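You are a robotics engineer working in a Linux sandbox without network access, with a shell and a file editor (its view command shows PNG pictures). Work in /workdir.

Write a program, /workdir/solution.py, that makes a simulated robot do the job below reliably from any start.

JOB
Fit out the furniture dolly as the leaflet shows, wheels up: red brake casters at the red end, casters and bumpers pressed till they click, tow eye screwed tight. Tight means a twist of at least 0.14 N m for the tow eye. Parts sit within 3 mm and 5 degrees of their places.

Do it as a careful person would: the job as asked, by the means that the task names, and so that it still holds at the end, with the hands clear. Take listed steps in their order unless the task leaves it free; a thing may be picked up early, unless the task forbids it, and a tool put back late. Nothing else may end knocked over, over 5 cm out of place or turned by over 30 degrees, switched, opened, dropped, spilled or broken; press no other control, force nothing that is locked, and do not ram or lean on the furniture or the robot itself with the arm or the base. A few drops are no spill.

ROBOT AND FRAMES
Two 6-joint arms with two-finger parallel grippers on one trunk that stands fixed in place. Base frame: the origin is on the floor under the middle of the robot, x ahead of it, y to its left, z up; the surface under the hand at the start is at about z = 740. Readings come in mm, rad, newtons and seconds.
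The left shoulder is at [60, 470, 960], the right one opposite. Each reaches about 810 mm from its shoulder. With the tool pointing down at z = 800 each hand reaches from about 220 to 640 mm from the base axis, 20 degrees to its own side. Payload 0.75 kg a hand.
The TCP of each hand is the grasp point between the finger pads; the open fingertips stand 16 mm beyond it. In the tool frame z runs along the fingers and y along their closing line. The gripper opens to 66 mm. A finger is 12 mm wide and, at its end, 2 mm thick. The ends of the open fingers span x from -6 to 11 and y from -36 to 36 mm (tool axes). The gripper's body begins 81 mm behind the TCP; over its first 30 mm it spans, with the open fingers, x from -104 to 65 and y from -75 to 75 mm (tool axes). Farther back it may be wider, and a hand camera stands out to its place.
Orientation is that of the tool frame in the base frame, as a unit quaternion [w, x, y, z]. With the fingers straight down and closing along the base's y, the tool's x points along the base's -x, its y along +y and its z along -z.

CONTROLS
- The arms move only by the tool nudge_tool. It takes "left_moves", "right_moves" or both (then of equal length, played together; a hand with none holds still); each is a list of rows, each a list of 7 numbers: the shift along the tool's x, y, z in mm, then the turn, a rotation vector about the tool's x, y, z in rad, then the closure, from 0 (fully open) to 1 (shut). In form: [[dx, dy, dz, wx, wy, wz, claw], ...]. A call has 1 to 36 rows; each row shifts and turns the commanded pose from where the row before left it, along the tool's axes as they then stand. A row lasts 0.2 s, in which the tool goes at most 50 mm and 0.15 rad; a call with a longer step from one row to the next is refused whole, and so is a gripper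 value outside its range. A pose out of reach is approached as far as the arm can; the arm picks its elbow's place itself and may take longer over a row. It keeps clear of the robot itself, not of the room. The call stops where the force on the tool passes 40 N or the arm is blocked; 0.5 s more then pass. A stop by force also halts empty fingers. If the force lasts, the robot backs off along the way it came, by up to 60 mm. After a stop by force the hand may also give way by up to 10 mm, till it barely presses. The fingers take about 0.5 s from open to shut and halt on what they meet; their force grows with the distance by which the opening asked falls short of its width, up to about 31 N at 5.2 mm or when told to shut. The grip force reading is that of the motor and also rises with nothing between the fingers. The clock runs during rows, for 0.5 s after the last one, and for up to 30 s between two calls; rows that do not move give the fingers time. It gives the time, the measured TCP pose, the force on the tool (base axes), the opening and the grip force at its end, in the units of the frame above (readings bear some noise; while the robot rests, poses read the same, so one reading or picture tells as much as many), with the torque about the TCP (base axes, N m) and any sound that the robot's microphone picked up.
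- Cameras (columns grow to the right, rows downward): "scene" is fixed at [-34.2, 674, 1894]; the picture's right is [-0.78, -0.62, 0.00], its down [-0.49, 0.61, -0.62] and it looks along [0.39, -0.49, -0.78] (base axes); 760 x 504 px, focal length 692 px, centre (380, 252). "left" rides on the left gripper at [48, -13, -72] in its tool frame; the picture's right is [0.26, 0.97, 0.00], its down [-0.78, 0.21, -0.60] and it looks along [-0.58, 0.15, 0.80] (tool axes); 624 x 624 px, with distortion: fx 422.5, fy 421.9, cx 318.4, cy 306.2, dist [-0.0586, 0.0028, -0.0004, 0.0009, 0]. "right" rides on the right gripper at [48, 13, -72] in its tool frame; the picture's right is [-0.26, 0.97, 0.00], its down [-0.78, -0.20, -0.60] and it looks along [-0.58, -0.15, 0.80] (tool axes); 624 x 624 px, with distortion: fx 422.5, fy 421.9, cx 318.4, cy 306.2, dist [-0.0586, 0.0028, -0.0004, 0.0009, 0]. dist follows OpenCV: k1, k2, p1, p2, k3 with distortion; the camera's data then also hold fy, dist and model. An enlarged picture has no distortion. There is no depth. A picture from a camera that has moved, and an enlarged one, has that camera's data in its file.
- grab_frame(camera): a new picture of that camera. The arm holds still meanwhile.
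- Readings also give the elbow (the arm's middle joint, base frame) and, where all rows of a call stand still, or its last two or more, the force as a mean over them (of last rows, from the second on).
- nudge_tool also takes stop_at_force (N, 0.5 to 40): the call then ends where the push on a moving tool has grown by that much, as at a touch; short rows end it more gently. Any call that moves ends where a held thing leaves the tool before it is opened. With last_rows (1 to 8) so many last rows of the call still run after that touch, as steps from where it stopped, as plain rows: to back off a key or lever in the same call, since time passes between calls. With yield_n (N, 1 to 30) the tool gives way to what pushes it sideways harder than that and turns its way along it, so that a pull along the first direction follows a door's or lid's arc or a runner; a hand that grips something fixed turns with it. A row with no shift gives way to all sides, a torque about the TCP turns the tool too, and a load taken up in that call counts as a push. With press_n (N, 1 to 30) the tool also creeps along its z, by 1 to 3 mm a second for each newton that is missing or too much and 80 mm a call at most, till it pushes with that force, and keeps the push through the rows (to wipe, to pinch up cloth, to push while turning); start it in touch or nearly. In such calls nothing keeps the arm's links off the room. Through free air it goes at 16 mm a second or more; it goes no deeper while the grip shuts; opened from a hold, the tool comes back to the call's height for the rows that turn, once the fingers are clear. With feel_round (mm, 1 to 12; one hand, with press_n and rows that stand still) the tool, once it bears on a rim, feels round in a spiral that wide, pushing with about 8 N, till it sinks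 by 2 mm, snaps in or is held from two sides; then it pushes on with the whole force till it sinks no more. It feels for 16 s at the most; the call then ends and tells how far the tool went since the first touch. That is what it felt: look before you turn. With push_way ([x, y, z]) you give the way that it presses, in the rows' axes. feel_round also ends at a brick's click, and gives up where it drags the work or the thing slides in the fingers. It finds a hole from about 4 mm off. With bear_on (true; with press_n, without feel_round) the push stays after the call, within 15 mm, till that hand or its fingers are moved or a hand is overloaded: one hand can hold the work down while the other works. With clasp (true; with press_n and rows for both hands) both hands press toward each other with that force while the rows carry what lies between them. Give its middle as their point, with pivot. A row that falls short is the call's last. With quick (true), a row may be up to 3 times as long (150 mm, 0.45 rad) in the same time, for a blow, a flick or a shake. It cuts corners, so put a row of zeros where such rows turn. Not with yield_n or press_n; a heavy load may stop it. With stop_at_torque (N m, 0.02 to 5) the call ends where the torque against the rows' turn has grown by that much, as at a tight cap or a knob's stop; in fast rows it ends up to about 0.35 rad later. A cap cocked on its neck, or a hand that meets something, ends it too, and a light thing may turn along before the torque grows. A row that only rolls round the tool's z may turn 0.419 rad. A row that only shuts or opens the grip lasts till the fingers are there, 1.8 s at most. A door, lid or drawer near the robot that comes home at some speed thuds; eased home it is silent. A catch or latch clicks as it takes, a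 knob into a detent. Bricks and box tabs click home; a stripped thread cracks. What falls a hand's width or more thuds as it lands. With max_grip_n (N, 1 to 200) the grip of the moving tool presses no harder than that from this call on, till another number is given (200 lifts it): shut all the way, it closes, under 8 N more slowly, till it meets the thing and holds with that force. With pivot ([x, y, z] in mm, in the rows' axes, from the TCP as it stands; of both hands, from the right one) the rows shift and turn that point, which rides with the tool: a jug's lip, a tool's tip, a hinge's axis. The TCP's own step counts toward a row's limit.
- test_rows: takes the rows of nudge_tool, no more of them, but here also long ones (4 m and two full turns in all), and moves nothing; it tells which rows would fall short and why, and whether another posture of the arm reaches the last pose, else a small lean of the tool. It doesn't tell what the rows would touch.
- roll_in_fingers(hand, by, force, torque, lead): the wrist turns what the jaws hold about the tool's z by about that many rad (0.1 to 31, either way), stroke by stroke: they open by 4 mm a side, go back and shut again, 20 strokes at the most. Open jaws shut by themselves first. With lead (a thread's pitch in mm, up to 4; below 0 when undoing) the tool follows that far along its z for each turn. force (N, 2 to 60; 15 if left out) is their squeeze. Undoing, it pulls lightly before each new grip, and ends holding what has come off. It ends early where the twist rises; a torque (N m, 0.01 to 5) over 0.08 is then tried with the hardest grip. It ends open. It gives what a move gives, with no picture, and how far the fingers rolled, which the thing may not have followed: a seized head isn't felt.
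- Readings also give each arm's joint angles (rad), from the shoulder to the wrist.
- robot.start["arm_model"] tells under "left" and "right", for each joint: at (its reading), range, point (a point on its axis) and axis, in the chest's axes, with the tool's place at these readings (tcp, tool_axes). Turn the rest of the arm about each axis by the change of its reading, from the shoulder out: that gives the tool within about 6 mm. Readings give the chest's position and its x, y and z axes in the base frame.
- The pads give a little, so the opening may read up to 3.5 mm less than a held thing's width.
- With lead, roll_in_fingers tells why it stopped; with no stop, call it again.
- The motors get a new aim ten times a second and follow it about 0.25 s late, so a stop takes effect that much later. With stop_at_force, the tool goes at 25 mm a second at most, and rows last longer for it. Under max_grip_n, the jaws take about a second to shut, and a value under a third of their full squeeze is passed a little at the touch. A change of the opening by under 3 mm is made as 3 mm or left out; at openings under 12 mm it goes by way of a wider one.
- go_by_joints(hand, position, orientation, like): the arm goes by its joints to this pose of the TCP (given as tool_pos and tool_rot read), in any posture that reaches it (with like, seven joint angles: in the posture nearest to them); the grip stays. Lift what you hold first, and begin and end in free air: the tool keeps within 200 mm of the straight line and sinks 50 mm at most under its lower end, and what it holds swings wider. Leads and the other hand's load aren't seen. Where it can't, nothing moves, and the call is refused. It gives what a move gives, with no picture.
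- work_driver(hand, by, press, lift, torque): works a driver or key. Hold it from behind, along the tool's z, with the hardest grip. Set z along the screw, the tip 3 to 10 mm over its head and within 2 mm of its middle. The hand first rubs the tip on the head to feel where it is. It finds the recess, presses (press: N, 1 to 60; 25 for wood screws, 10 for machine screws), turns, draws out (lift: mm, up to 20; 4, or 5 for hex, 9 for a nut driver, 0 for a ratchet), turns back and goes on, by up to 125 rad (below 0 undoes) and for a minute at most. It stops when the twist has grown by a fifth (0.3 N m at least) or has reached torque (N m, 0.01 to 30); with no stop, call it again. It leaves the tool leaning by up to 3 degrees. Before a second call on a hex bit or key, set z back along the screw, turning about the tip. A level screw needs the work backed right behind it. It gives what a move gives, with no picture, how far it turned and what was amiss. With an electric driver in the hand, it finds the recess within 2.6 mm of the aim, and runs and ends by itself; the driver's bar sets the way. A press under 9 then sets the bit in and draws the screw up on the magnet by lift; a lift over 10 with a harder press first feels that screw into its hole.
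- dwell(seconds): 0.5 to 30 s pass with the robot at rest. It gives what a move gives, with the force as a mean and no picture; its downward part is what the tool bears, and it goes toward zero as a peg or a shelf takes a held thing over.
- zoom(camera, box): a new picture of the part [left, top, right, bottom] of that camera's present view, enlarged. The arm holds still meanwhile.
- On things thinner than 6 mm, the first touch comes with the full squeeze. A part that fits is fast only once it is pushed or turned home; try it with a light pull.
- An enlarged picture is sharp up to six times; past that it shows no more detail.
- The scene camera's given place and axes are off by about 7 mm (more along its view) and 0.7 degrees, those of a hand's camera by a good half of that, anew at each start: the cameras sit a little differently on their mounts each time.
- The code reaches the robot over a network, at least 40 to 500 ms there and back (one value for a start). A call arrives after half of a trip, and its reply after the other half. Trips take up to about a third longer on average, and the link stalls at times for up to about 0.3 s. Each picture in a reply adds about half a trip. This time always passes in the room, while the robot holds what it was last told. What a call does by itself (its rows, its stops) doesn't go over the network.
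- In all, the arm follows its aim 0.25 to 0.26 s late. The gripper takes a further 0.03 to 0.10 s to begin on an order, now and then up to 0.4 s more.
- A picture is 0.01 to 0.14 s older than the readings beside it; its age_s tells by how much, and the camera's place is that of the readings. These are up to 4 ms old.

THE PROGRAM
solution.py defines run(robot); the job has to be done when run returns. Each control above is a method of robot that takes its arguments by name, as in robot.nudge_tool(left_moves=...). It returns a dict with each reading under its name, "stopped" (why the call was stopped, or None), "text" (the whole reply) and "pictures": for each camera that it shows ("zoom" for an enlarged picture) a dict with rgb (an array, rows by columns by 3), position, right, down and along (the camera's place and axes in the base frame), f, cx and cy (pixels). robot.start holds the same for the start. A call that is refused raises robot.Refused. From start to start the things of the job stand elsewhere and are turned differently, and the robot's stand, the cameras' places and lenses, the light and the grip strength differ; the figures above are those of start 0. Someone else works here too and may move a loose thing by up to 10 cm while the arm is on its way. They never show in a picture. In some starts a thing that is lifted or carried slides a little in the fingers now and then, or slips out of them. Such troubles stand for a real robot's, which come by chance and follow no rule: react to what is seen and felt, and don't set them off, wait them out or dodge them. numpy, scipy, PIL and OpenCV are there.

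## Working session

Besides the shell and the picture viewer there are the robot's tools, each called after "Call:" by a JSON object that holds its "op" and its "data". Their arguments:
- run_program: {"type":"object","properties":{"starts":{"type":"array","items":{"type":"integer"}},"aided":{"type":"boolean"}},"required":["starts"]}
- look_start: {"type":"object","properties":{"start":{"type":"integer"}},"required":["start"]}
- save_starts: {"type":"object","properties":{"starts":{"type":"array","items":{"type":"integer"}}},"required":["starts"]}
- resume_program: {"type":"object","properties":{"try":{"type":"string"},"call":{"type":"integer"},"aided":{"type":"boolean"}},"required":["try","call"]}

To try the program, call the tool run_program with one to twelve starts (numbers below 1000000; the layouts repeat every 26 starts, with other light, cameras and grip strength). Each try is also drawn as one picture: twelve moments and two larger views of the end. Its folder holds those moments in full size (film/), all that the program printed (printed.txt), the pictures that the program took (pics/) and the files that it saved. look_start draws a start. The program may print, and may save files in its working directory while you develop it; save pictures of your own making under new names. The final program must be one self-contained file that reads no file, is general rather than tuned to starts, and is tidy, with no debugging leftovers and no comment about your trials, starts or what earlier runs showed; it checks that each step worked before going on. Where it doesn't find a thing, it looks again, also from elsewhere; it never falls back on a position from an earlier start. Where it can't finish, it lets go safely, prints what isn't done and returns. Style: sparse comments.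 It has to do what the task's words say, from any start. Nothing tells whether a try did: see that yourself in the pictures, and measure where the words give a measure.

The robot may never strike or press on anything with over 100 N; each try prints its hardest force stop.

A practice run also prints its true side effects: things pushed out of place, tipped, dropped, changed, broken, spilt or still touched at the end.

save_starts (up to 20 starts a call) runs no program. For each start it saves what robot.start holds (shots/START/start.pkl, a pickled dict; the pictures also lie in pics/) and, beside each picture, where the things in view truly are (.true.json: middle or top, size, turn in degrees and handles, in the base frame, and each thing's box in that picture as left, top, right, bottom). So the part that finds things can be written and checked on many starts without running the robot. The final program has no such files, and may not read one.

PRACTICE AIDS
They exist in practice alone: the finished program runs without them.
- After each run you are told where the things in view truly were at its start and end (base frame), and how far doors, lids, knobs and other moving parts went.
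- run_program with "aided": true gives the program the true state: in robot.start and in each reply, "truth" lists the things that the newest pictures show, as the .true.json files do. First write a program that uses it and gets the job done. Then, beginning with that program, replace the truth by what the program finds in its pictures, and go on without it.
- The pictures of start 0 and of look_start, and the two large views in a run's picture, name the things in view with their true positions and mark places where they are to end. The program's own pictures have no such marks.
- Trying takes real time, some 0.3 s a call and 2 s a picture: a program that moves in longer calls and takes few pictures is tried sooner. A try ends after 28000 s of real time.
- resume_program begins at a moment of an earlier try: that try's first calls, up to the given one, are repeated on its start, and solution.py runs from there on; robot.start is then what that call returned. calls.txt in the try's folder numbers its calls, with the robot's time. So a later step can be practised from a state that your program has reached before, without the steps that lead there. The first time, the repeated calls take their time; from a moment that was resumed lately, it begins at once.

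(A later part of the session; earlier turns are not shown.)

```bash
cd /workdir; cat src/h_plan.py
```

```text
# ---------------------------------------------------------------- ways to hold a part and to bring it to its place

PINCH = vec(3, 0, 11)                      # where the fingertips hold a part, in the tool's axes
GAPE = 24.0                                # how much wider than a part the fingers open for it
RELAY, HANDOVER, TOO_HARD = 3.0, 4.0, 40.0
OTHER = {"left": "right", "right": "left"}
SIDE = {"left": 1, "right": -1}


def stacked(poses):
    return np.array([pose.R for pose in poses]), np.array([pose.p for pose in poses])


def composed(outer, inner):
    """Every pose of one stack applied to every pose of another."""
    (Ra, pa), (Rb, pb) = outer, inner
    return Ra[:, None] @ Rb, pa[:, None] + pb @ np.swapaxes(Ra, 1, 2)


def spun(pose, step=20, period=360):
    return [pose.turned(turn(EZ * angle * DEG)) for angle in range(0, period, step)]


def sprinkled(solids, spacing):
    ends = np.concatenate([solid.ends for solid in solids])
    points = np.concatenate([np.linspace(a, b, 2 + int(norm(b - a) / spacing)) for a, b in ends])
    return points[np.unique(np.round(points / (0.4 * spacing)), axis=0, return_index=True)[1]]


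@functools.lru_cache(None)
def hand_points(opening):
    return sprinkled(finger_shapes(opening), 16), sprinkled(carriage_shapes(opening) + PALM, 32)


class Grip:
    """The tool's pose in the axes of the part that it holds."""

    def __init__(self, tool, width, cost=0.0, mounts=0, swivels=False, gape=None):
        """`mounts` is the greatest lean of the hand, in degrees, at which this grip may fit the part."""
        self.tool, self.width, self.cost, self.mounts, self.swivels = tool, width, cost, mounts, swivels
        self.gape = gape or min(round(width + GAPE), OPENING)
        lean = math.atan2(-tool.R[2, 0], -tool.R[2, 2]) / DEG
        # The camera sees a part's tip best when it is on the lower side of a leaning hand.
        self.mount_cost = max(15 - lean, 0) / 35 + (max(abs(lean) - 30, 0) / 14) ** 2 if abs(lean) < mounts else np.inf

    def slid(self, tool):
        return Grip(tool, self.width, self.cost, self.mounts, self.swivels, self.gape)

    def narrowed(self):
        return Grip(self.tool, self.width, self.cost + 1.5, self.mounts, self.swivels, round(self.width + 11))


def pinches(centre, closing, approach, angles, width, cost=0.0, pinch=PINCH, **uses):
    grips = []
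    for angle, y in itertools.product(angles, (closing, -closing)):
        z = turn(closing * angle * DEG) @ approach
        R = np.stack([np.cross(y, z), y, z], 1)
        grips.append(Grip(Pose(centre - R @ pinch, R), width, cost, **uses))
    return grips


def both_ways(*angles):
    return sorted({sign * angle for angle in angles for sign in (1, -1)})


ROUND = [turn(EZ * angle * DEG) @ EX for angle in range(0, 180, 20)]
CASTER_GRIPS = (pinches(vec(2, 0, 24), EY, -EZ, both_ways(0, 15, 28, 38, 46, 54), 25.3, mounts=62)
                + pinches(AXLE, EY, -EZ, (0, 20, 35, 50, 65), 25.3, 0.5)
                + pinches(vec(0, 0, -11), EX, EZ, both_ways(45, 60, 75), 9.0, 0.5)
                + pinches(vec(0, 0, -15), EX, EZ, both_ways(90), 9.0, 0.8)
                + [grip for angle in (-30, 0, 30) for grip in pinches(AXLE, turn(EY * angle * DEG) @ EX, turn(EY * angle * DEG) @ EZ,
                                                                      both_ways(55, 90, 110, 130), 49.0, 1.0, swivels=True)])
GRIPS = {"plain caster": CASTER_GRIPS, "brake caster": CASTER_GRIPS,
         "bushing": [grip for way in ROUND for grip in pinches(vec(0, 0, 6), way, -EZ, both_ways(0, 18, 30, 42, 52), 26.5, mounts=62)
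                     + pinches(vec(0, 0, 5), way, -EZ, both_ways(90, 135), 26.5, 1.0)],
         "bumper": (pinches(vec(0, 0, 15), EX, -EZ, both_ways(0, 15, 28, 38, 46, 54), 33.0, mounts=62)
                    + pinches(vec(0, 0, 13), EX, -EZ, both_ways(135), 33.0, 1.0)
                    + pinches(vec(0, 0, 13), EZ, EX, both_ways(0, 45, 135) + [180], 25.0, 1.0)),
         "eye": (pinches(vec(0, 0, RING), EX, -EZ, [0], 33.2, pinch=vec(0.5, 0, 9.5), mounts=9)
                 + pinches(vec(0, 0, RING), EX, -EZ, both_ways(18, 34, 50), 33.2, 0.5))}


class Relief:
    """The heights of all that a hand must keep clear of."""

    def __init__(self, heights):
        self.heights = heights
        # For the fingers, then for the hand's body: heights widened by a margin, and the cost of dipping into them.
        self.levels = [[(heights - 3, np.inf), (widened(heights, 3) - 3, 2.0), (widened(heights, 9) - 3, 0.5)],
                       [(widened(heights, 6) + 3, np.inf), (widened(heights, 9) + 9, 2.0), (widened(heights, 18) + 16, 0.5)]]

    def crowding(self, R, p, groups):
        cost = np.zeros(len(p))
        for points, levels in zip(groups, self.levels):
            at = (R.reshape(-1, 3) @ points.T).reshape(len(p), 3, -1).swapaxes(1, 2) + p[:, None]
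            cells = cells_of(at)
            cost += np.max([np.where((at[..., 2] < heights[cells]).any(1), price, 0) for heights, price in levels], 0)
        return cost

    def cost(self, arm, poses, grips, lift=35):
        """How awkward each grip is at each pose of a part, and a little above it."""
        R, p = composed(stacked(poses), stacked([grip.tool for grip in grips]))
        cost = np.maximum(arm.strain(R, p), arm.strain(R, p + lift * EZ) - 0.5) + [grip.cost for grip in grips]
        cost[np.outer([abs(pose.R[2, 1]) < 0.95 for pose in poses], [grip.swivels for grip in grips])] = np.inf
        gapes = np.array([grip.gape for grip in grips])
        for gape in set(gapes):
            tried = np.isfinite(cost) & (gapes == gape)
            if tried.any():
                cost[tried] += self.crowding(R[tried], p[tried], hand_points(gape))
        return cost


def clashes(grips, others):
    """The cost of two hands holding one part at once, for each pair of grips, as they come and go."""
    def reaching(held, coming):
        clouds = [grip.tool @ np.concatenate([np.concatenate(hand_points(opening)) - back * EZ for opening, back in
                                              ((round(grip.width), 0), (grip.gape, 0), (grip.gape, 25))]) for grip in coming]
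        starts, cloud = np.cumsum([0] + [len(points) for points in clouds[:-1]]), np.concatenate(clouds)
        room = []
        for grip in held:
            points = grip.tool.inv() @ cloud
            gaps = [solid.distance(points) * (1 if k < 2 else 0.45) for k, solid in enumerate(hand_shapes(grip.width))]
            room.append(np.minimum.reduceat(np.min(gaps, 0), starts))
        return np.array(room)

    room = np.minimum(reaching(grips, others), reaching(others, grips).T)
    return np.where(room > 5, np.maximum(11 - room, 0) / 3, np.inf)


@functools.lru_cache(None)
def caster_clashes(grips):
    """A caster held by its wheel swings, so it is neither given nor taken that way."""
    firm = [[k for k, grip in enumerate(some) if not grip.swivels] for some in (grips, CASTER_GRIPS)]
    cost = np.full((len(grips), len(CASTER_GRIPS)), np.inf)
    if firm[0]:
        cost[np.ix_(*firm)] = clashes([grips[k] for k in firm[0]], [CASTER_GRIPS[k] for k in firm[1]])
    return cost


MEETING_TURNS = Rotation.random(900, random_state=1).as_matrix()


class Route:
    """The cheapest way of a part to any of some poses: at once, set down to be taken anew, or from hand to hand."""

    def __init__(self, world, thing, goals, mounting=True, holding=None):
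        self.world, self.thing, self.goals, self.arms = world, thing, goals, world.body.arms
        self.relief = Relief(world.heights(thing))
        self.grips = GRIPS[thing.kind] + [holding] * bool(holding)
        extra = np.array([grip.mount_cost if mounting else 0 for grip in self.grips])
        self.direct = {hand: self.relief.cost(arm, goals, self.grips) + extra for hand, arm in self.arms.items()}
        self.to_go = {hand: self.direct[hand].min(0) for hand in HANDS}
        self.rests, self.meetings = [], []

    def widen(self, cost):
        """Take in the ways by a resting place or the other hand, unless the direct one is cheap enough."""
        if cost < RELAY or self.rests or self.meetings:
            return self
        self.rests = self.world.rests(self.thing, self.goals[0].p)
        if self.rests:
            self.resting = {hand: self.relief.cost(arm, self.rests, self.grips) for hand, arm in self.arms.items()}
        if self.thing.kind in CASTERS:
            self.meetings = [Pose((self.world.front + 95, 0, TABLE + 150), R) for R in MEETING_TURNS]
            pointing = composed(stacked(self.meetings), stacked([grip.tool for grip in self.grips]))[0][..., 1, 2]
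            self.meeting = {hand: self.relief.cost(arm, self.meetings, self.grips) + 8 * np.maximum(SIDE[hand] * pointing + 0.2, 0)
                            for hand, arm in self.arms.items()}
            self.clash = caster_clashes(tuple(CASTER_GRIPS))
            if len(self.grips) > len(CASTER_GRIPS):
                self.clash = np.pad(np.vstack([self.clash, caster_clashes((self.grips[-1],))]), ((0, 0), (0, 1)), constant_values=np.inf)
        for _ in range(3):
            self.to_go = {hand: np.min([cost.min(0) for cost in self.ways(hand).values()], 0) for hand in HANDS}
        return self

    def ways(self, hand):
        """For each kind of next step, the whole cost by the part's next pose and the grip held now."""
        ways, usual = {"goal": self.direct[hand]}, slice(len(GRIPS[self.thing.kind]))
        if self.rests:
            onward = np.min([(self.resting[taker] + self.to_go[taker])[:, usual].min(1) for taker in HANDS], 0)
            ways["rest"] = self.resting[hand] + onward[:, None] + RELAY
        if self.meetings:
            onward = self.meeting[OTHER[hand]] + self.to_go[OTHER[hand]]
            ways["hand over"] = self.meeting[hand] + HANDOVER + np.stack(
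                [(onward[:, np.isfinite(row)] + row[np.isfinite(row)]).min(1, initial=np.inf) for row in self.clash], 1)
        return ways

    def first(self):
        """The cost from where the part lies, with the hand and grip to take it by."""
        return self.widen(self.taking()[0]).taking()

    def taking(self):
        grips = self.grips + [grip.narrowed() for grip in self.grips]
        costs = np.array([self.relief.cost(self.arms[hand], [self.thing.pose], grips)[0] + np.tile(self.to_go[hand], 2) for hand in HANDS])
        for hand, tool in self.thing.failed:
            costs[HANDS.index(hand)] += [2.5 * (norm(rotvec(tool.T @ self.thing.pose.R @ grip.tool.R)) < 0.3) for grip in grips]
        hand, grip = np.unravel_index(costs.argmin(), costs.shape)
        return costs.min(), HANDS[hand], grips[grip]

    def next(self, hand):
        """The cost from the grip held now, the step to take, the part's pose at it and the other hand's grip."""
        self.widen(self.direct[hand][:, -1].min())
        step, costs = min(((step, costs[:, -1]) for step, costs in self.ways(hand).items()), key=lambda way: way[1].min())
        k, taken = costs.argmin(), None
        if step == "hand over":
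            taken = self.grips[(self.meeting[OTHER[hand]][k] + self.to_go[OTHER[hand]] + self.clash[-1]).argmin()]
        return costs[k], step, {"goal": self.goals, "rest": self.rests, "hand over": self.meetings}[step][k], taken


# ---------------------------------------------------------------- the places on the frame, and moving the frame into reach

class Seat:
    def __init__(self, kind, point, name):
        self.kind, self.point, self.name, self.thing = kind, point, name, None
        self.poses = spun(Pose(point), 180 if kind == "bumper" else 20)

    def goals(self, frame):
        return [frame @ pose for pose in self.poses]


def leaflet_steps():
    """The seats to fill, step by step."""
    ends = {-1: "plain", 1: "red"}
    return [[Seat("bumper", vec(PIN_X * end, 0, BAR_TOP), f"the bumper at the {ends[end]} end") for end in ends],
            [Seat("eye", INSERT, "the tow eye")],
            [Seat("bushing", socket, f"a bushing at the {ends[np.sign(socket[0])]} end") for socket in SOCKETS],
            *[[Seat(kind, socket + FLANGE * EZ, f"a {kind} at the {ends[end]} end") for socket in SOCKETS if socket[0] * end > 0]
              for end, kind in ((-1, "plain caster"), (1, "brake caster"))]]


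def reach_cost(arm, seat, frames):
    """How hard it is for an arm to fill a seat at each pose of the frame, with nothing in the way."""
    grips = [grip for grip in GRIPS[seat.kind] if np.isfinite(grip.mount_cost)]
    if seat.kind == "bumper":
        R, p = composed(frames, stacked([Pose(seat.point) @ grip.tool for grip in grips]))
        return (arm.strain(R, p + 20 * EZ) + [grip.mount_cost for grip in grips]).min(1)
    radii = np.arange(200.0, 900.0, 10)
    grips = [grip for grip in grips if abs(grip.tool.R[0, 1]) > 0.99] if seat.kind == "bushing" else grips
    poses = [flat(*(arm.shoulder[:2] + (r, 0)), yaw, TABLE + seat.point[2] + 20) for r in radii for yaw in np.arange(4) * math.pi / 2]
    cost = arm.strain(*composed(stacked(poses), stacked([grip.tool for grip in grips]))) + [grip.mount_cost for grip in grips]
    places = frames[1] + frames[0] @ seat.point
    table = np.minimum(cost.reshape(len(radii), -1).min(1), TOO_HARD)
    return np.interp(np.linalg.norm((places - arm.shoulder)[:, :2], axis=1), radii, table)


RAIL_GRIPS = [grip for x in range(-105, 106, 35) for y in (-82.5, 82.5)
              for grip in pinches(vec(x, y, RAIL_TOP - 8), EY, -EZ, both_ways(0, 16, 32, 44), 54.0, 0.5 * (abs(x) > 80))]
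FOOTPRINT = vec(170, 110)


def frame_stack(places):
    return turns(EZ, places[..., 2]), np.concatenate([places[..., :2], np.full(places.shape[:-1] + (1,), TABLE)], -1)


def room_beside(places, points):
    """How far points lie outside the frame at each of its places (x, y, yaw)."""
    R, p = frame_stack(places)
    local = (points - p[..., None, :2]) @ R[..., :2, :2]
    return (np.abs(local) - FOOTPRINT).max(-1).min(-1)


def borne(world, frames, point):
    """Whether the table is right under this point of the frame."""
    return (frames[1] + frames[0] @ point)[..., 0] > world.front + 12


class Shift:
    """A slide of the frame along a path, the parts that lie in its way and the hands' grips on its rails."""

    def __init__(self, path, in_the_way):
        self.path, self.in_the_way, self.grips = [flat(*place) for place in path], in_the_way, {}

    def swept(self):
        return widened(heights_of([([box(*zip(-FOOTPRINT, FOOTPRINT), (0, 1), "wood")], pose) for pose in self.path]), 12) > TABLE

    def find_grips(self, world):
        scene = [(SHAPES[thing.kind], thing.pose) for thing in world.things if not thing.body and thing not in self.in_the_way]
        around = Relief(np.maximum(heights_of(scene), world.backdrop()))
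        carried = Relief(heights_of(world.scene()[:1] + [(SHAPES[thing.kind], thing.pose) for thing in world.things if thing.body]))
        carried.levels[0] = [(heights - 20 * (heights < TABLE + RAIL_TOP), price) for heights, price in carried.levels[0]]
        costs = {hand: np.maximum(around.cost(arm, self.path[::3], RAIL_GRIPS).max(0), carried.cost(arm, self.path[:1], RAIL_GRIPS)[0])
                 for hand, arm in world.body.arms.items()}
        options = {hand: [k for k in np.argsort(costs[hand])[:30] if costs[hand][k] < 6] for hand in HANDS}
        if not all(options.values()):
            return np.inf
        left, right = ([RAIL_GRIPS[k] for k in options[hand]] for hand in HANDS)
        apart = np.array([[(self.path[0].R @ (a.tool @ PINCH - b.tool @ PINCH)) for b in right] for a in left])
        total = costs["left"][options["left"], None] + costs["right"][options["right"]] + clashes(left, right) * 3
        total += np.where(apart[..., 1] > 100, np.maximum(200 - np.linalg.norm(apart, axis=2), 0) / 40, np.inf)
        a, b = np.unravel_index(total.argmin(), total.shape)
        self.grips = {"left": left[a], "right": right[b]}
        return total.min()


def shifts_for(world, seat, later):
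    """Slides of the frame that bring a seat into reach, and the later ones too if may be; the best first."""
    here, arms = world.body.state[Body.SLOTS["frame"]], world.body.arms
    moves = np.array(list(itertools.product(np.arange(-225, 81, 15), np.arange(-180, 181, 15), np.arange(-42, 43, 7) * DEG)))
    places = here + moves
    frames = frame_stack(places)
    margin = 35 * np.abs(np.sin(places[:, 2]))
    steady = np.all([borne(world, (frames[0], frames[1] - margin[:, None] * EX), vec(x, 0, 0)) for x in (-100, 100)], 0)
    keep = steady & borne(world, frames, seat.point) & (places[:, 0] < max(here[0] + 1, 480))
    moves, places = moves[keep], places[keep]
    frames = frame_stack(places)

    def need(seat):
        parts = [thing.pose.p for thing in world.loose(seat.kind)]
        detour = {hand: RELAY * all(norm(point - arm.shoulder) > 740 for point in parts) for hand, arm in arms.items()}
        cost = np.min([reach_cost(arm, seat, frames) + detour[hand] for hand, arm in arms.items()], 0)
        return np.where(borne(world, frames, seat.point), cost, np.inf)

    cost = 1.5 * need(seat) + sum(np.minimum(need(other), 9) * (0.7 if other.kind in ("bumper", "eye") else 0.35) for other in later)
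    cost += np.linalg.norm(moves * (1, 1, 200), axis=1) / 120 + 4 * (np.abs(wrap(places[:, 2] - world.first_yaw)) > 28.5 * DEG)
    keep = np.argsort(cost)[:2500]
    keep = keep[cost[keep] < 2 * TOO_HARD]
    # The frame goes straight, or first toward the robot and then sideways and round.
    share = np.linspace(0, 1, 7)[:, None]
    legs = np.array([np.tile(share, 3), np.clip(np.hstack([2 * share, 2 * share - 1, 2 * share - 1]), 0, 1)])
    paths = (here + moves[keep, None, None] * legs).reshape(-1, len(share), 3)
    cost = (cost[keep, None] + (0, 0.3)).ravel()
    blocking = {}
    for thing in world.things:
        if not thing.body and norm(thing.pose.p[:2] - here[:2]) < 520:
            points = (thing.pose @ sprinkled(SHAPES[thing.kind], 30))[:, :2]
            points = points if thing.kind in FIXTURES else points[ConvexHull(points).vertices]
            room = room_beside(paths, points)
            blocking[thing] = room.min(1) < min(10, room[0, 0] - 1)
            cost += np.where(blocking[thing], RELAY if thing.kind in ("bushing", "bumper") else np.inf, 0)
    offered = []
    for k in np.argsort(cost):
        if np.isfinite(cost[k]) and all(norm((paths[k, -1] - place) * (1, 1, 200)) > 32 for place in offered):
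            offered.append(paths[k, -1])
            yield Shift(paths[k], [thing for thing in blocking if blocking[thing][k]])
```

```bash
cd /workdir; cat src/i_eyes.py
```

```text
# ---------------------------------------------------------------- moving about and looking

WAIT = {hand: Pose((290, 440 * side, 960), downward(0)) for hand, side in SIDE.items()}
PARK = {hand: Pose((236, 618 * side, 1000), downward(40 * DEG * side)) for hand, side in SIDE.items()}
CALIBRATION_VIEWS = [(380, 120, 930, -20, 0), (500, 130, 900, -130, 0), (370, 0, 900, 50, 12),
                     (400, 60, 960, 0, 15), (430, 200, 940, -70, 0), (350, -40, 940, -20, 20)]
GOOD_SCORE = {"eye": 0.42, "plain caster": 0.52, "brake caster": 0.52, "caster block": 0.5, "tray": 0.5}


def good(kind, fit):
    return fit.score > GOOD_SCORE.get(kind, 0.6) and fit.count > 20


class Looker:
    """Takes the hands about over the table and keeps what is known of it up to date."""

    def __init__(self, robot):
        self.body = Body(robot)
        self.arms, self.world = self.body.arms, World(self.body)
        self.loads = {}                    # for a hand that holds a part: the part and the grip
        self.last_seen, self.surveying = None, True

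    def carried(self, hand):
        return self.loads[hand][0] if hand in self.loads else None

    def way_to(self, arm, goal):
        """Poses that lead up, across and down to a goal, clear of the table's things and the other hand."""
        points = np.concatenate(hand_points(OPENING))
        if arm.name in self.loads:
            thing, grip = self.loads[arm.name]
            points = np.concatenate([points, grip.tool.inv() @ LOOKS[thing.kind].corners[::5]])
        start, other = arm.tool, self.arms[OTHER[arm.name]].tool.p
        level = max(start.p[2], goal.p[2])
        ends = [Pose((*pose.p[:2], level), pose.R) for pose in (start, goal)]
        beside = [pose.moved(EY * SIDE[arm.name] * 100 * (norm(pose.p - other) < 300)) for pose in ends]
        if norm(goal.p - start.p) < 30 and norm(rotvec(start.R.T @ goal.R)) < 0.2:
            return [goal]
        heights = widened(self.world.heights(self.carried(arm.name)), 21)
        path = [arm.tool_at(q) for q in arm.line(*map(arm.solve, beside))] + ends + beside
        cloud = np.concatenate([pose @ points for pose in path])
        rise = np.clip((heights[cells_of(cloud)] + 16 - cloud[:, 2]).max(), 0, 140)
        way = [start]
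        for pose in [pose.moved(EZ * rise) for pose in (ends[0], *beside, ends[1])]:
            way += [pose] * bool(norm(gap(pose, way[-1]) * (1, 1, 1, 100, 100, 100)) > 6)
        return way[1:] + [goal]

    def travel(self, arm, goal, opening=None):
        if opening is not None:
            arm.claw = 1 - opening / OPENING
        self.body.follow({arm: self.way_to(arm, goal)})

    def send(self, places, hands=HANDS):
        routes = {self.arms[hand]: self.way_to(self.arms[hand], places[hand]) for hand in hands
                  if norm(self.arms[hand].tool.p - places[hand].p) > 40}
        if routes:
            self.body.follow(routes)

    def make_room_for(self, arm):
        other = self.arms[OTHER[arm.name]]
        if other.tool.p[1] * SIDE[other.name] < 400:
            self.send(WAIT, [other.name])

    def overlook(self, arm, point, distance=200, like=None):
        """A picture of a point from above, by whichever attitude of the hand is easiest."""
        like, mount = arm.tool.R if like is None else like, arm.mount()
        sight = mount.p + distance * mount.R @ unit(vec(0, -0.16, 1))
        attitudes = [downward(yaw * DEG, tilt * DEG) for yaw in range(0, 360, 15) for tilt in (-30, -15, 0, 15, 30)]
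        views = [Grip(Pose(-R @ sight, R), OPENING, norm(rotvec(R.T @ like)) / 2 + max((R @ unit(sight - mount.p))[2] + 0.85, 0) * 5)
                 for R in attitudes]
        cost = Relief(self.world.heights() + 18).cost(arm, [Pose(point)], views, lift=0)[0]
        if not np.isfinite(cost.min()):
            if distance > 400:
                raise Trouble("a place is out of sight")
            return self.overlook(arm, point, distance + 60, like)
        self.make_room_for(arm)
        self.travel(arm, Pose(point) @ views[cost.argmin()].tool, OPENING)
        return self.body.photo(arm.name)

    def nearer_arm(self, point):
        return min(self.arms.values(), key=lambda arm: norm(point - arm.shoulder))

    def surroundings(self, picture, without=None):
        """What may hide or back a thing in a picture: the things on the table and those in the hands."""
        held = {thing: (SHAPES[thing.kind], (picture.tool if hand == picture.camera else self.arms[hand].tool) @ grip.tool.inv())
                for hand, (thing, grip) in self.loads.items()}
        things = [(thing, held.get(thing) or (SHAPES[thing.kind], thing.pose)) for thing in self.world.things if thing is not without]
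        return [shape for _, shape in things if picture.camera == "scene" or norm(shape[1].p - picture.pose.p) < 450]

    def see_frame(self, picture, shift=4.0, tilt=1.0):
        """Learn from the frame in a picture; gives its pose as that picture shows it, or None."""
        body, others = self.body, self.surroundings(picture)
        frame, doubt = body.frame, np.sqrt(np.diag(body.cov)[Body.SLOTS["frame"]])
        cov = about(spread(shift, tilt), frame.p - picture.pose.p) + spread((doubt[0], doubt[1], 0), 0, doubt[2] / DEG)
        distance = (picture.pose.p[2] - TABLE - RAIL_TOP) * 1.2
        radius = np.clip(picture.f[0] * (1.5 * (shift + doubt[0]) / distance + tilt * DEG), 20, 110)
        spins = (0, -1, 1) if tilt > 2 or doubt[2] > 1.5 * DEG else (0,)
        guesses = [frame.turned(turn(EZ * spin * max(doubt[2], 3 * DEG))) for spin in spins]
        fit = locate(picture, SHAPES["frame"], guesses, cov, radius, others, tries=1 + len(spins))
        fit = refine(picture, SHAPES["frame"], fit.pose, cov, others, prior=frame, reaches=(4, 3, 2.5))
        if fit.score < 0.42 or fit.count < 45:
            return None
        noise = about(spread(0.5, 0.15), frame.p - picture.pose.p) if picture.camera != "scene" else spread(0.5, 0.15)
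        for _ in range(2):
            state, cov, surprise = body.learn(picture, fit, lambda state: flat(*state[Body.SLOTS["frame"]]), noise)
            if surprise < 30:
                break
            body.doubt_frame(6, 2)
        seen = picture.pose.inv() @ fit.pose
        body.accept(state, cov)
        body.aim(picture)
        return picture.pose @ seen

    def see(self, picture, thing, play, pose=None, cov=None):
        """The fit of a thing within `play` mm of where it is expected."""
        pose = pose or thing.pose
        radius = np.clip(picture.f[0] * play / norm(pose.p - picture.pose.p), 12, 70)
        spins = (0,) if play < 10 or thing.kind == "bushing" else (0, -12, 12)
        guesses = [pose.turned(turn(EZ * spin * DEG), pose @ LOOKS[thing.kind].patch) for spin in spins]
        cov = spread((play / 2, play / 2, 2), 0.5 if thing.kind in FIXTURES else 2.5, 7) if cov is None else cov
        return locate(picture, SHAPES[thing.kind], guesses, cov, radius, [self.world.scene()[0]] + self.surroundings(picture, thing))

    def review(self, picture):
        """Refit the loose things that a hand's picture shows."""
        for thing in self.world.loose(*FIXTURES, *PARTS):
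            in_view = picture.shows(picture.project(thing.middle), 35) and norm(thing.middle - picture.pose.p) < 340
            if in_view and thing not in map(self.carried, HANDS):
                fit = self.see(picture, thing, 14)
                if good(thing.kind, fit):
                    self.world.settle(thing, fit.pose)

    def confirm(self, picture, thing):
        """Make sure of where a part lies. One that is not there, nor close by, counts as missing from now on."""
        world, best = self.world, self.see(picture, thing, 18)
        # A part on its side looks much alike in several poses, so all of them are tried.
        if not good(thing.kind, best) or tilt_of(thing.pose.R) > 30 * DEG and best.score < 0.85:
            world.things.remove(thing)
            for odds, _, fit, _ in world.candidates([picture], [thing.kind]):
                close = norm(fit.pose.p - thing.pose.p) < (60 if good(thing.kind, best) else 200)
                if close and odds * quality(thing.kind, fit) > 0.5 and fit.score > best.score + 0.03:
                    best = fit
            if not good(thing.kind, best):
                world.refuted.append((thing.kind, thing.pose.p))
                self.last_seen = thing.middle
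                raise Trouble(f"the {thing.kind} is not where it was")
            world.things.append(thing)
        world.settle(thing, best.pose)

    def gather(self, pictures, pool):
        """Find missing things in pictures, the plainest kinds first; weak finds stay in the pool."""
        for kinds in (FIXTURES, ("brake caster", "bumper", "bushing"), ("plain caster", "eye")):
            pool += self.world.candidates(pictures, kinds if kinds is not FIXTURES or self.surveying else ())
            self.world.take_in(pool, 0.7)
        pool[:] = [find for find in pool if quality(find[1], find[2]) > 0.25 and self.world.missing([find[1]])]
        for picture in pictures:
            picture.blurs.clear()

    def scene_views(self):
        """The scene camera's whole picture, then enlarged ones of the table's right, middle and left."""
        self.send(PARK)
        pictures = [self.body.photo("scene")]
        for ys in ((-480, -140), (-170, 170), (140, 480)):
            pixels = pictures[0].project(np.array(list(itertools.product((250, 730), ys, (TABLE, TABLE + 60)))))
            low, high = np.maximum(pixels.min(0), 0), np.minimum(pixels.max(0), pictures[0].size)
            if (high - low).min() > 30:
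                pictures.append(self.body.photo("scene", (*low, *high)))
        return pictures

    def find_frame(self, pictures):
        for picture in pictures:
            fits = Evidence(picture, []).search("frame", self.world.inside, 2)
            fit = max(fits, key=lambda fit: fit.rank, default=None)
            if fit and quality("frame", fit) > 0.55:
                self.body.reset_frame(fit.pose, 15, 1.5)
                for view in [view for view in pictures if view.shows(view.project(fit.pose.p), 40)][-1:]:
                    self.body.aim(view)
                    self.see_frame(view, 3, 0.3)
                return True
        return False

    def sweep(self, first=()):
        """Pictures by the hands' cameras: of some places first, then of the whole table."""
        grid = [vec(x, y, TABLE) for y in (-300, -150, 0, 150, 300, 440, -440) for x in (360, 510, 660)]
        side = np.mean([-1 if kind in CASTERS else 1 for kind in self.world.missing()] or [0])
        for point in [*first, *sorted(grid, key=lambda point: abs(point[1] - 280 * side))]:
            with contextlib.suppress(Trouble):
                yield self.overlook(self.nearer_arm(point), point, 270)

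    def search(self, kind, pool=None):
        """Look for missing parts until one of this kind is loose, or without a kind until all are found."""
        world = self.world

        def wanting():
            return world.missing([kind] if kind else PARTS)

        if pool is None and wanting():
            pool = []
            if self.last_seen is not None:
                self.gather([next(self.sweep([self.last_seen]))], pool)
            if wanting():
                self.gather(self.scene_views()[1:], pool)
        if wanting():
            pool.sort(key=lambda find: -quality(find[1], find[2]))
            hints = []
            for _, _, fit, _ in pool:
                hints += [fit.pose.p] * all(norm(fit.pose.p - hint) > 60 for hint in hints)
            for picture in self.sweep(hints[:4]):
                self.review(picture)
                self.gather([picture], pool)
                world.take_in([find for find in pool if find[3].picture is picture], 0.6)
                if not wanting():
                    break
            world.take_in(pool, 0.45)

    def survey(self):
        """Find the frame, calibrate the arms and cameras by it, and find all the other things."""
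        body, world = self.body, self.world
        unsure = [hand for hand in HANDS if body.calibrate_mount(body.develop(hand, body.robot.start["pictures"][hand])).score < 0.4]
        views = self.scene_views()
        if not self.find_frame(views) and not any(self.find_frame([picture]) for picture in self.sweep()):
            raise Trouble("the frame is nowhere to be seen")
        world.first_yaw, near = body.frame.yaw, []
        for hand, side in SIDE.items():
            arm, seen = self.arms[hand], 0
            for k, (x, y, z, yaw, tilt) in enumerate(CALIBRATION_VIEWS):
                if seen < 3:
                    self.make_room_for(arm)
                    self.travel(arm, Pose((x, y * side, z), downward(yaw * side * DEG, tilt * DEG)))
                    if hand in unsure and body.calibrate_mount(body.photo(hand)).score > 0.4:
                        unsure.remove(hand)
                    near.append(body.photo(hand))
                    seen += self.see_frame(near[-1], *((10, 4) if seen < 2 else (6, 2.5))) is not None
                    near[-1].blurs.clear()
        for picture in views + near:
            body.aim(picture)
        pool = []
        world.take_in(world.candidates(views[:1], FIXTURES), 0.7)
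        self.gather(views[1:], pool)
        for picture in near:
            self.review(picture)
            self.gather([picture] * bool(world.missing()), pool)
        world.map_table(views + near)
        if world.missing():
            self.search(None, pool)
            world.map_table(views + near)
        self.surveying = False

    def check_load(self, arm, picture):
        """Fit the held part in the fingers; tells whether it has slid much."""
        thing, grip = self.loads[arm.name]
        if arm.opening < grip.width - 4.5:
            raise Trouble(f"the {thing.kind} has slipped")
        expected, pinch = picture.tool @ grip.tool.inv(), picture.tool @ PINCH
        free = 20 if grip.swivels else 1.5
        best = Fit(expected)
        for shift, pitch, pitches in ((2, 4, (0,)), (5, 8, (0, -14, 14, -28, 28))):
            cov = about(spread((shift, 0.5, shift), (free, pitch, free), axes=picture.tool.R), expected.p - pinch)
            guesses = [expected.turned(turn(picture.tool.R[:, 1] * angle * DEG), pinch) for angle in pitches]
            fit = locate(picture, SHAPES[thing.kind], guesses, cov, 11 * shift, backdrop=None, tries=1 + len(pitches) // 2)
            best = fit if fit.score > best.score + 0.05 else best
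            if best.score > GOOD_SCORE.get(thing.kind, 0.6) + 0.15:
                break
        if best.score < 0.3:
            return False
        self.loads[arm.name] = thing, grip.slid(best.pose.inv() @ picture.tool)
        change = gap(best.pose, expected)
        return norm(change[:3]) > 7 or norm(change[3:]) > 10 * DEG
```

```bash
cd /workdir; cat src/j_hands.py src/k_job.py
```

```text
# ---------------------------------------------------------------- taking, placing, pressing and screwing

# How far a part enters its seat, and how far its leading end lies below its origin.
ENTRY = {"bumper": PIN_HEIGHT, "bushing": SHANK, "eye": EYE_SHANK, "plain caster": STEM, "brake caster": STEM}
TIP = {**ENTRY, "bumper": 0.0}
DITHER = [(0, 0), (0, 0), (1.6, 0), (-1.6, 0), (0, 1.6), (0, -1.6), (0, 0)]
PRESSES = (11, 17, 22, 27, 32)             # N, one after the other until the part clicks
TIGHT = 0.42                               # N m as read, the joint's friction included
PITCH = 1.25


class Slid(Exception):
    """The part has moved in the fingers so far that its way has to be planned anew."""


class Fitter(Looker):
    def take(self, thing, goals, mounting):
        """Pick a part up by the hand and grip that suit where it is going."""
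        body, world = self.body, self.world
        cost, hand, grip = Route(world, thing, goals(), mounting).first()
        arm = self.arms[hand] if np.isfinite(cost) else self.nearer_arm(thing.middle)
        picture = self.overlook(arm, thing.middle, like=(thing.pose @ grip.tool).R)
        self.review(picture)
        self.confirm(picture, thing)
        cost, hand, grip = Route(world, thing, goals(), mounting).first()
        if not np.isfinite(cost):
            raise Trouble(f"the {thing.kind} cannot be reached")
        arm = self.arms[hand]
        self.make_room_for(arm)
        target = thing.pose @ grip.tool
        self.travel_for(arm, thing, target.moved(EZ * 16), OPENING if grip.gape > grip.width + 15 and self.roomy(arm, thing, grip) else grip.gape)
        fit = self.see(body.photo(hand), thing, 9)
        thing.failed.append((hand, target.R))
        if not good(thing.kind, fit):
            body.follow({arm: [arm.tool.moved(EZ * 40)]})
            raise Trouble(f"the {thing.kind} is not between the fingers")
        world.settle(thing, fit.pose)
        target = thing.pose @ grip.tool
        arm.claw = 1 - grip.gape / OPENING
        body.follow({arm: [target.moved(EZ * 10), target]})
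        body.trim(arm, target, PINCH, sideways=1.3)
        body.grip(0, arm)
        if abs(arm.opening - grip.width) > 3.5:
            body.grip(grip.gape, arm)
            body.follow({arm: [arm.tool.moved(EZ * 50)]})
            raise Trouble(f"the {thing.kind} was not gripped well")
        self.loads[hand] = thing, grip
        upright = tilt_of(thing.pose.R) < 20 * DEG
        body.follow({arm: [arm.tool.moved(EZ * (ENTRY[thing.kind] + 14 if upright else 35))]})
        self.check_load(arm, body.photo(hand))
        thing.failed.pop()

    def roomy(self, arm, thing, grip):
        wide = Grip(grip.tool, OPENING)
        relief = Relief(self.world.heights(thing))
        return np.diff(relief.cost(arm, [thing.pose.moved(EZ * 14)], [grip, wide])[0])[0] + grip.cost < 0.1

    def travel_for(self, arm, thing, goal, opening):
        """Come down on a part from above it."""
        arm.claw = 1 - opening / OPENING
        self.body.follow({arm: self.way_to(arm, goal.moved(EZ * 25)) + [goal]})

    def let_go(self, arm, pose):
        thing, grip = self.loads.pop(arm.name)
        self.body.grip(grip.gape, arm)
        self.world.settle(thing, pose)
        self.body.follow({arm: [arm.tool.moved(EZ * 30 - arm.tool.R[:, 2] * 18)]})

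    def hold_at(self, arm, pose):
        """The tool's pose that has the held part at this pose."""
        return pose @ self.loads[arm.name][1].tool

    def held_pose(self, arm):
        return arm.tool @ self.loads[arm.name][1].tool.inv()

    def lower(self, arm, goal, height, force=0.0):
        """Push the held part down toward a height over its goal; gives the height that it got to."""
        part = self.held_pose(arm)
        steps = np.linspace(part.p[2] - goal.p[2], height, 2 + int(abs(part.p[2] - goal.p[2] - height) / 5))[1:]
        path = [arm.solve(self.hold_at(arm, goal.moved(EZ * step))) for step in steps]
        stopped = self.body.play({arm: arm.rows(path, -EZ * force, part.p) + arm.still(2)})
        if stopped and "left the tool" in stopped:
            raise Trouble(stopped)
        return self.held_pose(arm).p[2] - goal.p[2]

    def line_up(self, arm, goal, height, offset=(0, 0)):
        """Bring the held part over a hole in the frame or a block by looking at both; gives the goal as seen."""
        body, thing = self.body, self.carried(arm.name)
        block = next((block for block in self.world.of(*FIXTURES[:2]) if norm((block.pose.p - goal.p)[:2]) < 75), None)
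        local = (block.pose if block else body.frame).inv() @ goal
        for attempt in range(4):
            picture = body.photo(arm.name)
            if self.check_load(arm, picture):
                raise Slid
            if block:
                fit = self.see(picture, block, 8)
                base = fit.pose if fit.score > 0.35 else None
                block.place(base or block.pose)
            else:
                body.doubt_frame(0.6, 0.15)
                base = self.see_frame(picture) or self.see_frame(picture, 12, 2.5)
            if base is None and attempt == 0:
                raise Trouble("the place for a part is not where it was")
            goal = flat(*(base @ local.p)[:2], (base @ local).yaw, (base @ local.p)[2]) if base else goal
            want = self.hold_at(arm, goal.moved((*offset, height)))
            tip = self.loads[arm.name][1].tool.inv() @ (-EZ * TIP[thing.kind])
            miss = want @ tip - arm.tool @ tip
            if attempt and norm(miss[:2]) < 0.9 and abs(miss[2]) < 2.5:
                break
            if norm(miss) > 5:
                body.follow({arm: [want]})
            body.trim(arm, want, tip, sideways=0.6, upright=1.5, tries=5)
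        return goal

    def enter(self, arm, goal):
        """Start the held part into its hole; gives the goal as last seen."""
        kind = self.carried(arm.name).kind
        entry = ENTRY[kind]
        self.travel(arm, self.hold_at(arm, goal.moved(EZ * (entry + 11))))
        for offset in DITHER:
            goal = self.line_up(arm, goal, entry + 3, offset)
            aimed = goal.moved((*offset, 0))
            if self.lower(arm, aimed, entry - 7, 1) < entry - 4 or self.lower(arm, aimed, entry - 7, 4) < entry - 4:
                return goal
            self.body.follow({arm: [self.hold_at(arm, goal.moved(EZ * (entry + 8)))]})
        raise Trouble(f"the {kind} does not go into its hole")

    def stand_in(self, arm, goal):
        """Leave the held part standing in a hole."""
        kind = self.carried(arm.name).kind
        if kind == "eye" and self.world.body.frame.inv() @ goal.p @ EZ > BLOCK_TOP + 3:
            self.travel(arm, self.hold_at(arm, goal.moved(EZ * 22)))
            goal = self.line_up(arm, goal, 14)
            self.lower(arm, goal, 0)
        else:
            goal = self.enter(arm, goal)
            if self.lower(arm, goal, 2) > 5:
                self.lower(arm, goal, 2, 5)
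        self.let_go(arm, goal)
        return goal

    def set_down(self, arm, pose):
        """Leave the held part at a resting place."""
        thing = self.carried(arm.name)
        if (pose @ LOOKS[thing.kind].corners)[:, 2].min() > TABLE + 1.5:
            self.stand_in(arm, pose)
            return
        self.travel(arm, self.hold_at(arm, pose.moved(EZ * 14)))
        if self.check_load(arm, self.body.photo(arm.name)):
            raise Slid
        self.body.trim(arm, self.hold_at(arm, pose.moved(EZ * 8)), sideways=3, upright=3)
        self.lower(arm, pose, -1, 1)
        self.let_go(arm, pose)

    def sits(self, arm, thing, seat):
        """How far above its seat a part is seen to sit; None if it is not there, or not straight."""
        picture = self.body.photo(arm.name)
        frame = self.see_frame(picture) or self.body.frame
        pose = flat(*(frame @ seat.point)[:2], thing.pose.yaw, (frame @ seat.point)[2])
        fits = [self.see(picture, thing, 3, pose.moved(EZ * rise), spread((0.7, 0.7, 4), 1.5, 6)) for rise in (0, 8, 16)]
        fit = max(fits, key=lambda fit: fit.score)
        if fit.score > GOOD_SCORE.get(thing.kind, 0.6) - 0.1 and tilt_of(fit.pose.R) < 6 * DEG and norm((fit.pose.p - pose.p)[:2]) < 3.5:
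            return fit.pose.p[2] - pose.p[2]

    def drop_in(self, arm, goal, seat):
        thing = self.carried(arm.name)
        self.stand_in(arm, goal)
        for _ in range(3):
            height = self.sits(arm, thing, seat)
            if height is None or height < 2.5:
                break
            self.push_down(arm, thing, vec(0, 0, FLANGE + height), 12)
        return height is not None and height < 2.5

    def push_down(self, arm, thing, top, force):
        """Press on top of a part with the shut fingers, the hand leaning as it does."""
        R = arm.tool.R
        target = Pose(thing.pose @ top + unit(R[:, 1]) * 10 * (thing.kind == "bushing") - R @ vec(3, 0, 16), R)
        self.body.grip(0, arm)
        self.body.follow({arm: [target.moved(EZ * 15), target.moved(EZ * 3)]})
        self.body.play({arm: arm.rows([arm.solve(target.moved(-EZ * 3))], -EZ * force) + arm.still(3)})
        arm.claw = 0.0
        self.body.follow({arm: [target.moved(EZ * 30 - R[:, 2] * 18)]})

    def press_home(self, arm, goal, seat):
        thing, clicks = self.carried(arm.name), self.body.clicks
        goal = self.enter(arm, goal)
        height = self.lower(arm, goal, 1, 4)
        for force in PRESSES:
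            if self.body.clicks > clicks or height < -7:
                break
            height = self.lower(arm, goal, max(height - 2, 0) if height > 3 else height - 0.5, force)
        self.let_go(arm, goal)
        height = self.sits(arm, thing, seat)
        return self.body.clicks > clicks and (height is None or height < 4)

    def screw_in(self, arm, goal, seat):
        """Start the eye by its rim, then turn it by its faces, half a turn at a time, until it is tight."""
        body, thing = self.body, self.carried(arm.name)
        goal = min(spun(goal, 5), key=lambda pose: abs(arm.solve(self.hold_at(arm, pose))[5] * arm.signs[5] + 2.7))
        self.travel(arm, self.hold_at(arm, goal.moved(EZ * 22)))
        for offset in DITHER:
            goal = self.line_up(arm, goal, EYE_SHANK + 2.5, offset)
            aimed = goal.moved((*offset, 0))
            self.lower(arm, aimed, EYE_SHANK - 4, 2)
            body.play({arm: arm.rows(arm.rolled(1.2), -EZ * 3) + arm.still(1)})
            if self.held_pose(arm).p[2] - goal.p[2] < EYE_SHANK - 1.8:
                break
            body.follow({arm: [arm.tool.moved(EZ * 10), self.hold_at(arm, goal.moved(EZ * 18))]})
        else:
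            raise Trouble("the eye does not go into the insert")
        for _ in range(2):
            body.play({arm: arm.rows(arm.rolled(2.15), -EZ * 3) + arm.still(1)})
        yaw = self.held_pose(arm).yaw
        del self.loads[arm.name]
        body.grip(58, arm)
        self.world.settle(thing, flat(*goal.p[:2], yaw, goal.p[2] + 7))
        return self.tighten(arm, thing, seat)

    def tighten(self, arm, thing, seat):
        body, height, travel = self.body, 7.0, 0.0
        while travel < 75:
            # The fingers close across the ring, the wrist as far back as it goes.
            axis = body.frame @ seat.point
            holds = [Pose(axis + EZ * (height + 34.5), downward(thing.pose.yaw + k * math.pi)) for k in range(2)]
            hold = min(holds, key=lambda pose: abs(arm.solve(pose)[5] * arm.signs[5] + 1.3))
            body.follow({arm: [hold]})
            body.trim(arm, hold, sideways=1.5, upright=2, tries=3)
            body.grip(0, arm)
            if not 2.5 < arm.opening < 10:
                break
            start = arm.roll
            while arm.roll < start + math.pi - 0.25:
                stopped = body.play({arm: arm.rows(arm.rolled(start + math.pi - arm.roll)) + arm.still(1)}, stop_at_torque=0.1)
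                if not stopped:
                    break
                for _ in range(45):
                    body.play({arm: arm.twist(0.022) + arm.still(1)})
                    if -arm.torque[2] > TIGHT:
                        body.play({arm: arm.twist(-0.035) + arm.still(1)})
                        body.grip(50, arm)
                        self.world.settle(thing, flat(*axis[:2], arm.tool.yaw, axis[2]))
                        body.follow({arm: [arm.tool.moved(EZ * 45)]})
                        height = self.sits(arm, thing, seat)
                        return height is None or height < 3.5
                    if arm.roll > 2.9:
                        break
            travel += arm.roll - start
            height = max(7 - travel * PITCH / (2 * math.pi), 0)
            self.world.settle(thing, flat(*axis[:2], arm.tool.yaw, axis[2] + height))
            body.grip(52, arm)
        body.grip(OPENING, arm)
        body.follow({arm: [arm.tool.moved(EZ * 45)]})
        return False

    def hand_over(self, giver, pose, taken):
        body, taker = self.body, self.arms[OTHER[giver.name]]
        thing, given = self.loads[giver.name]
        self.make_room_for(giver)
        self.travel(giver, self.hold_at(giver, pose))
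        if self.check_load(giver, body.photo(giver.name)):
            raise Slid
        target = self.held_pose(giver) @ taken.tool
        way = target.R[:, 2]
        self.travel(taker, target.moved(-way * 95 + EY * SIDE[taker.name] * 40), OPENING)
        seen = self.held_pose(giver)
        for back, play in ((55, 14), (18, 7)):
            body.follow({taker: [(seen @ taken.tool).moved(-way * back)]})
            picture = body.photo(taker.name)
            fit = locate(picture, SHAPES[thing.kind], [seen], spread(play / 2, 3), play * 3.5, backdrop=None)
            if fit.score < 0.35:
                body.follow({taker: [target.moved(-way * 95)]})
                raise Trouble(f"the {thing.kind} is not seen in the other hand")
            seen, taker.claw = fit.pose, 1 - taken.gape / OPENING
        target = seen @ taken.tool
        body.follow({taker: [target]})
        body.trim(taker, target, PINCH, sideways=1.3)
        body.grip(0, taker)
        leaving = giver if abs(taker.opening - taken.width) < 3.5 else taker
        if leaving is giver:
            self.loads = {taker.name: (thing, taken)}
        body.grip((given if leaving is giver else taken).gape, leaving)
        back = leaving.tool.moved(-leaving.tool.R[:, 2] * 70)
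        body.follow({leaving: [back, back.moved(EY * SIDE[leaving.name] * 50 + EZ * 20)]})
        self.send(WAIT, [leaving.name])
        if leaving is taker:
            raise Trouble(f"the {thing.kind} was not gripped well")
        self.check_load(taker, body.photo(taker.name))

    def slide_frame(self, shift):
        """Take the frame by its rails with both hands and draw it along the table."""
        body, arms, start = self.body, list(self.arms.values()), self.body.frame
        self.make_room_for(arms[0])
        for arm in arms:
            tool = shift.grips[arm.name].tool
            self.travel(arm, (body.frame @ tool).moved(EZ * 40), OPENING)
            frame = self.see_frame(body.photo(arm.name)) or self.see_frame(body.photo(arm.name), 12, 2.5)
            if frame is None:
                raise Trouble("the frame is not where it was")
            body.follow({arm: [(frame @ tool).moved(EZ * 20)]})
            body.trim(arm, (frame @ tool).moved(EZ * 18), PINCH, sideways=1.2, upright=3)
            body.follow({arm: [frame @ tool]})
            body.trim(arm, frame @ tool, PINCH, sideways=2.5, upright=2.5)
        body.grip(0, *arms)
        if all(abs(arm.opening - 54) < 4 for arm in arms):
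            holds = {arm: start.inv() @ arm.tool for arm in arms}
            path = [a.toward(b, share) for a, b in zip(shift.path, shift.path[1:]) for share in (0.25, 0.5, 0.75, 1)]
            body.play({arm: arm.rows([arm.solve(frame @ holds[arm]) for frame in path]) + arm.still(2) for arm in arms})
            ends = {arm: path[-1] @ holds[arm] for arm in arms}
            body.play({arm: arm.rows([arm.solve(ends[arm].moved((ends[arm].p - arm.tool.p) * (1, 1, 0)))]) + arm.still(2) for arm in arms})
            body.play({arm: arm.rows([arm.solve(ends[arm])]) + arm.still(1) for arm in arms})
            body.reset_frame(path[-1].moved(np.mean([arm.tool.p - ends[arm].p for arm in arms], 0)), 7, 3)
        body.grip(OPENING, *arms)
        body.follow({arm: [arm.tool.moved(EZ * 55)] for arm in arms})
        for arm in arms:
            self.see_frame(body.photo(arm.name))
        self.send(WAIT)


# ---------------------------------------------------------------- the job

class Job(Fitter):
    def __init__(self, robot):
        super().__init__(robot)
        self.steps = leaflet_steps()

    def open_seats(self):
        return [seat for step in self.steps for seat in step if not seat.thing]

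    def bring(self, thing, goals, finish, mounting=True):
        """Carry a part to one of the poses that `goals` gives and do `finish` there."""
        for _ in range(9):
            if not self.loads:
                self.take(thing, goals, mounting)
            hand = next(iter(self.loads))
            arm = self.arms[hand]
            cost, step, pose, taken = Route(self.world, thing, goals(), mounting, self.loads[hand][1]).next(hand)
            if not np.isfinite(cost):
                break
            self.make_room_for(arm)
            with contextlib.suppress(Slid):
                if step == "goal":
                    return finish(arm, pose)
                if step == "rest":
                    self.set_down(arm, pose)
                else:
                    self.hand_over(arm, pose, taken)
        raise Trouble(f"there is no way for the {thing.kind}")

    def cheapest(self, seat):
        """The loose part that is easiest to bring to a seat, and the cost of that."""
        frame = self.body.frame
        routes = [Route(self.world, thing, seat.goals(frame)) for thing in self.world.loose(seat.kind)]
        costs = [route.taking()[0] for route in routes]
        if min(costs) > RELAY + 1:
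            costs = [route.first()[0] for route in routes]
        return min(costs) if borne(self.world, stacked([frame]), seat.point)[0] else np.inf, routes[np.argmin(costs)].thing

    def shift_frame(self, seat, cost):
        """Move the frame if that makes a seat much easier to fill; tells whether it did."""
        body, world, slot = self.body, self.world, Body.SLOTS["frame"]
        here = body.state[slot].copy()
        for shift in itertools.islice(shifts_for(world, seat, [other for other in self.open_seats() if other is not seat]), 10):
            if shift.find_grips(world) > 10:
                continue
            body.state[slot] = (*shift.path[-1].p[:2], shift.path[-1].yaw)
            gain = min(cost, TOO_HARD) - self.cheapest(seat)[0] - RELAY * (1 + len(shift.in_the_way))
            body.state[slot] = here
            if gain > 0:
                for thing in shift.in_the_way:
                    places = world.on_table(thing, shift.swept(), 30)
                    if not places:
                        raise Trouble("there is no room on the table")
                    self.bring(thing, lambda: places, self.set_down, mounting=False)
                self.slide_frame(shift)
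                return True
        return False

    def next_seat(self, step):
        """The farthest seat first, so that nothing is in the way; of the bumpers the nearer, before the frame is moved."""
        def distance(seat):
            parts = self.world.loose(seat.kind)
            arms = [self.nearer_arm(thing.middle) for thing in parts]
            return min(norm(self.body.frame @ seat.point - arm.shoulder) for arm in arms)

        return (min if step[0].kind == "bumper" else max)((seat for seat in step if not seat.thing), key=distance)

    def fill_one(self, step):
        kind = step[0].kind
        self.search(kind)
        if not self.world.loose(kind):
            raise Trouble(f"no {kind} is to be found")
        seat = self.next_seat(step)
        cost, thing = self.cheapest(seat)
        if cost > 7.5 and self.shift_frame(seat, cost):
            return
        if not borne(self.world, stacked([self.body.frame]), seat.point)[0]:
            raise Trouble("the frame overhangs the table")
        fit = {"bushing": self.drop_in, "eye": self.screw_in}.get(kind, self.press_home)
        if self.bring(thing, lambda: seat.goals(self.body.frame), lambda arm, goal: fit(arm, goal, seat)):
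            seat.thing, thing.fitted = thing, True
            thing.place(flat(*seat.point[:2], (self.body.frame.inv() @ thing.pose).yaw, seat.point[2]), self.body)

    def empty_hands(self):
        """After trouble: note a part that has slipped out, put down one that is still held, and come up."""
        body, world = self.body, self.world
        for hand, (thing, grip) in list(self.loads.items()):
            arm = self.arms[hand]
            body.play({arm: arm.still(2)})
            if arm.opening < grip.width - 4.5:
                self.last_seen = self.held_pose(arm).p * (1, 1, 0) + EZ * TABLE
                world.things.remove(thing)
                del self.loads[hand]
            else:
                body.follow({arm: [arm.tool.moved(EZ * 35)]})
                self.lay_down(arm)
        body.grip(OPENING, *self.arms.values())
        body.follow({arm: [arm.tool.moved(EZ * np.clip(890 - arm.tool.p[2], 0, 60))] for arm in self.arms.values()})

    def lay_down(self, arm):
        """Put the held part on the table, in a way that it rests if there is one, else as it is held."""
        thing, grip = self.loads[arm.name]
        held, corners = self.held_pose(arm), LOOKS[thing.kind].corners
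        stances = [stance for stance in LOOKS[thing.kind].stances[thing.kind in CASTERS:]] + [resting(thing.kind, -held.R[2])]
        spots = self.world.spots(thing)
        poses = [flat(*spot[:2], yaw * DEG) @ stance.moved(-(stance @ corners).mean(0) * (1, 1, 0))
                 for stance in stances for spot in spots for yaw in range(0, 360, 45)]
        cost = Relief(self.world.heights(thing)).cost(arm, poses, [grip])[:, 0] + np.repeat(np.arange(len(stances)) * 2, 8 * len(spots))
        pose = poses[cost.argmin()]
        self.make_room_for(arm)
        self.travel(arm, self.hold_at(arm, pose.moved(EZ * 14)))
        self.lower(arm, pose, -1, 1)
        self.let_go(arm, pose)

    def work(self):
        self.survey()
        for step in self.steps:
            for _ in range(6 + 4 * len(step)):
                if all(seat.thing for seat in step):
                    break
                try:
                    self.fill_one(step)
                except Trouble as trouble:
                    self.recover(trouble)
            if not all(seat.thing for seat in step):
                return

    def recover(self, trouble):
        for _ in range(3):
            with contextlib.suppress(Trouble):
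                self.empty_hands()
                if "place for a part" in str(trouble) or "frame is not" in str(trouble):
                    self.find_frame(self.scene_views())
                return


def run(robot):
    job = Job(robot)
    try:
        job.work()
    except (Trouble, robot.Refused) as trouble:
        print("Stopped:", trouble)
    with contextlib.suppress(Trouble, robot.Refused):
        job.empty_hands()
        job.send(WAIT)
    left = [seat.name for seat in job.open_seats()]
    print("Not done: " + "; ".join(left) if left else "The dolly is fitted out.")
```

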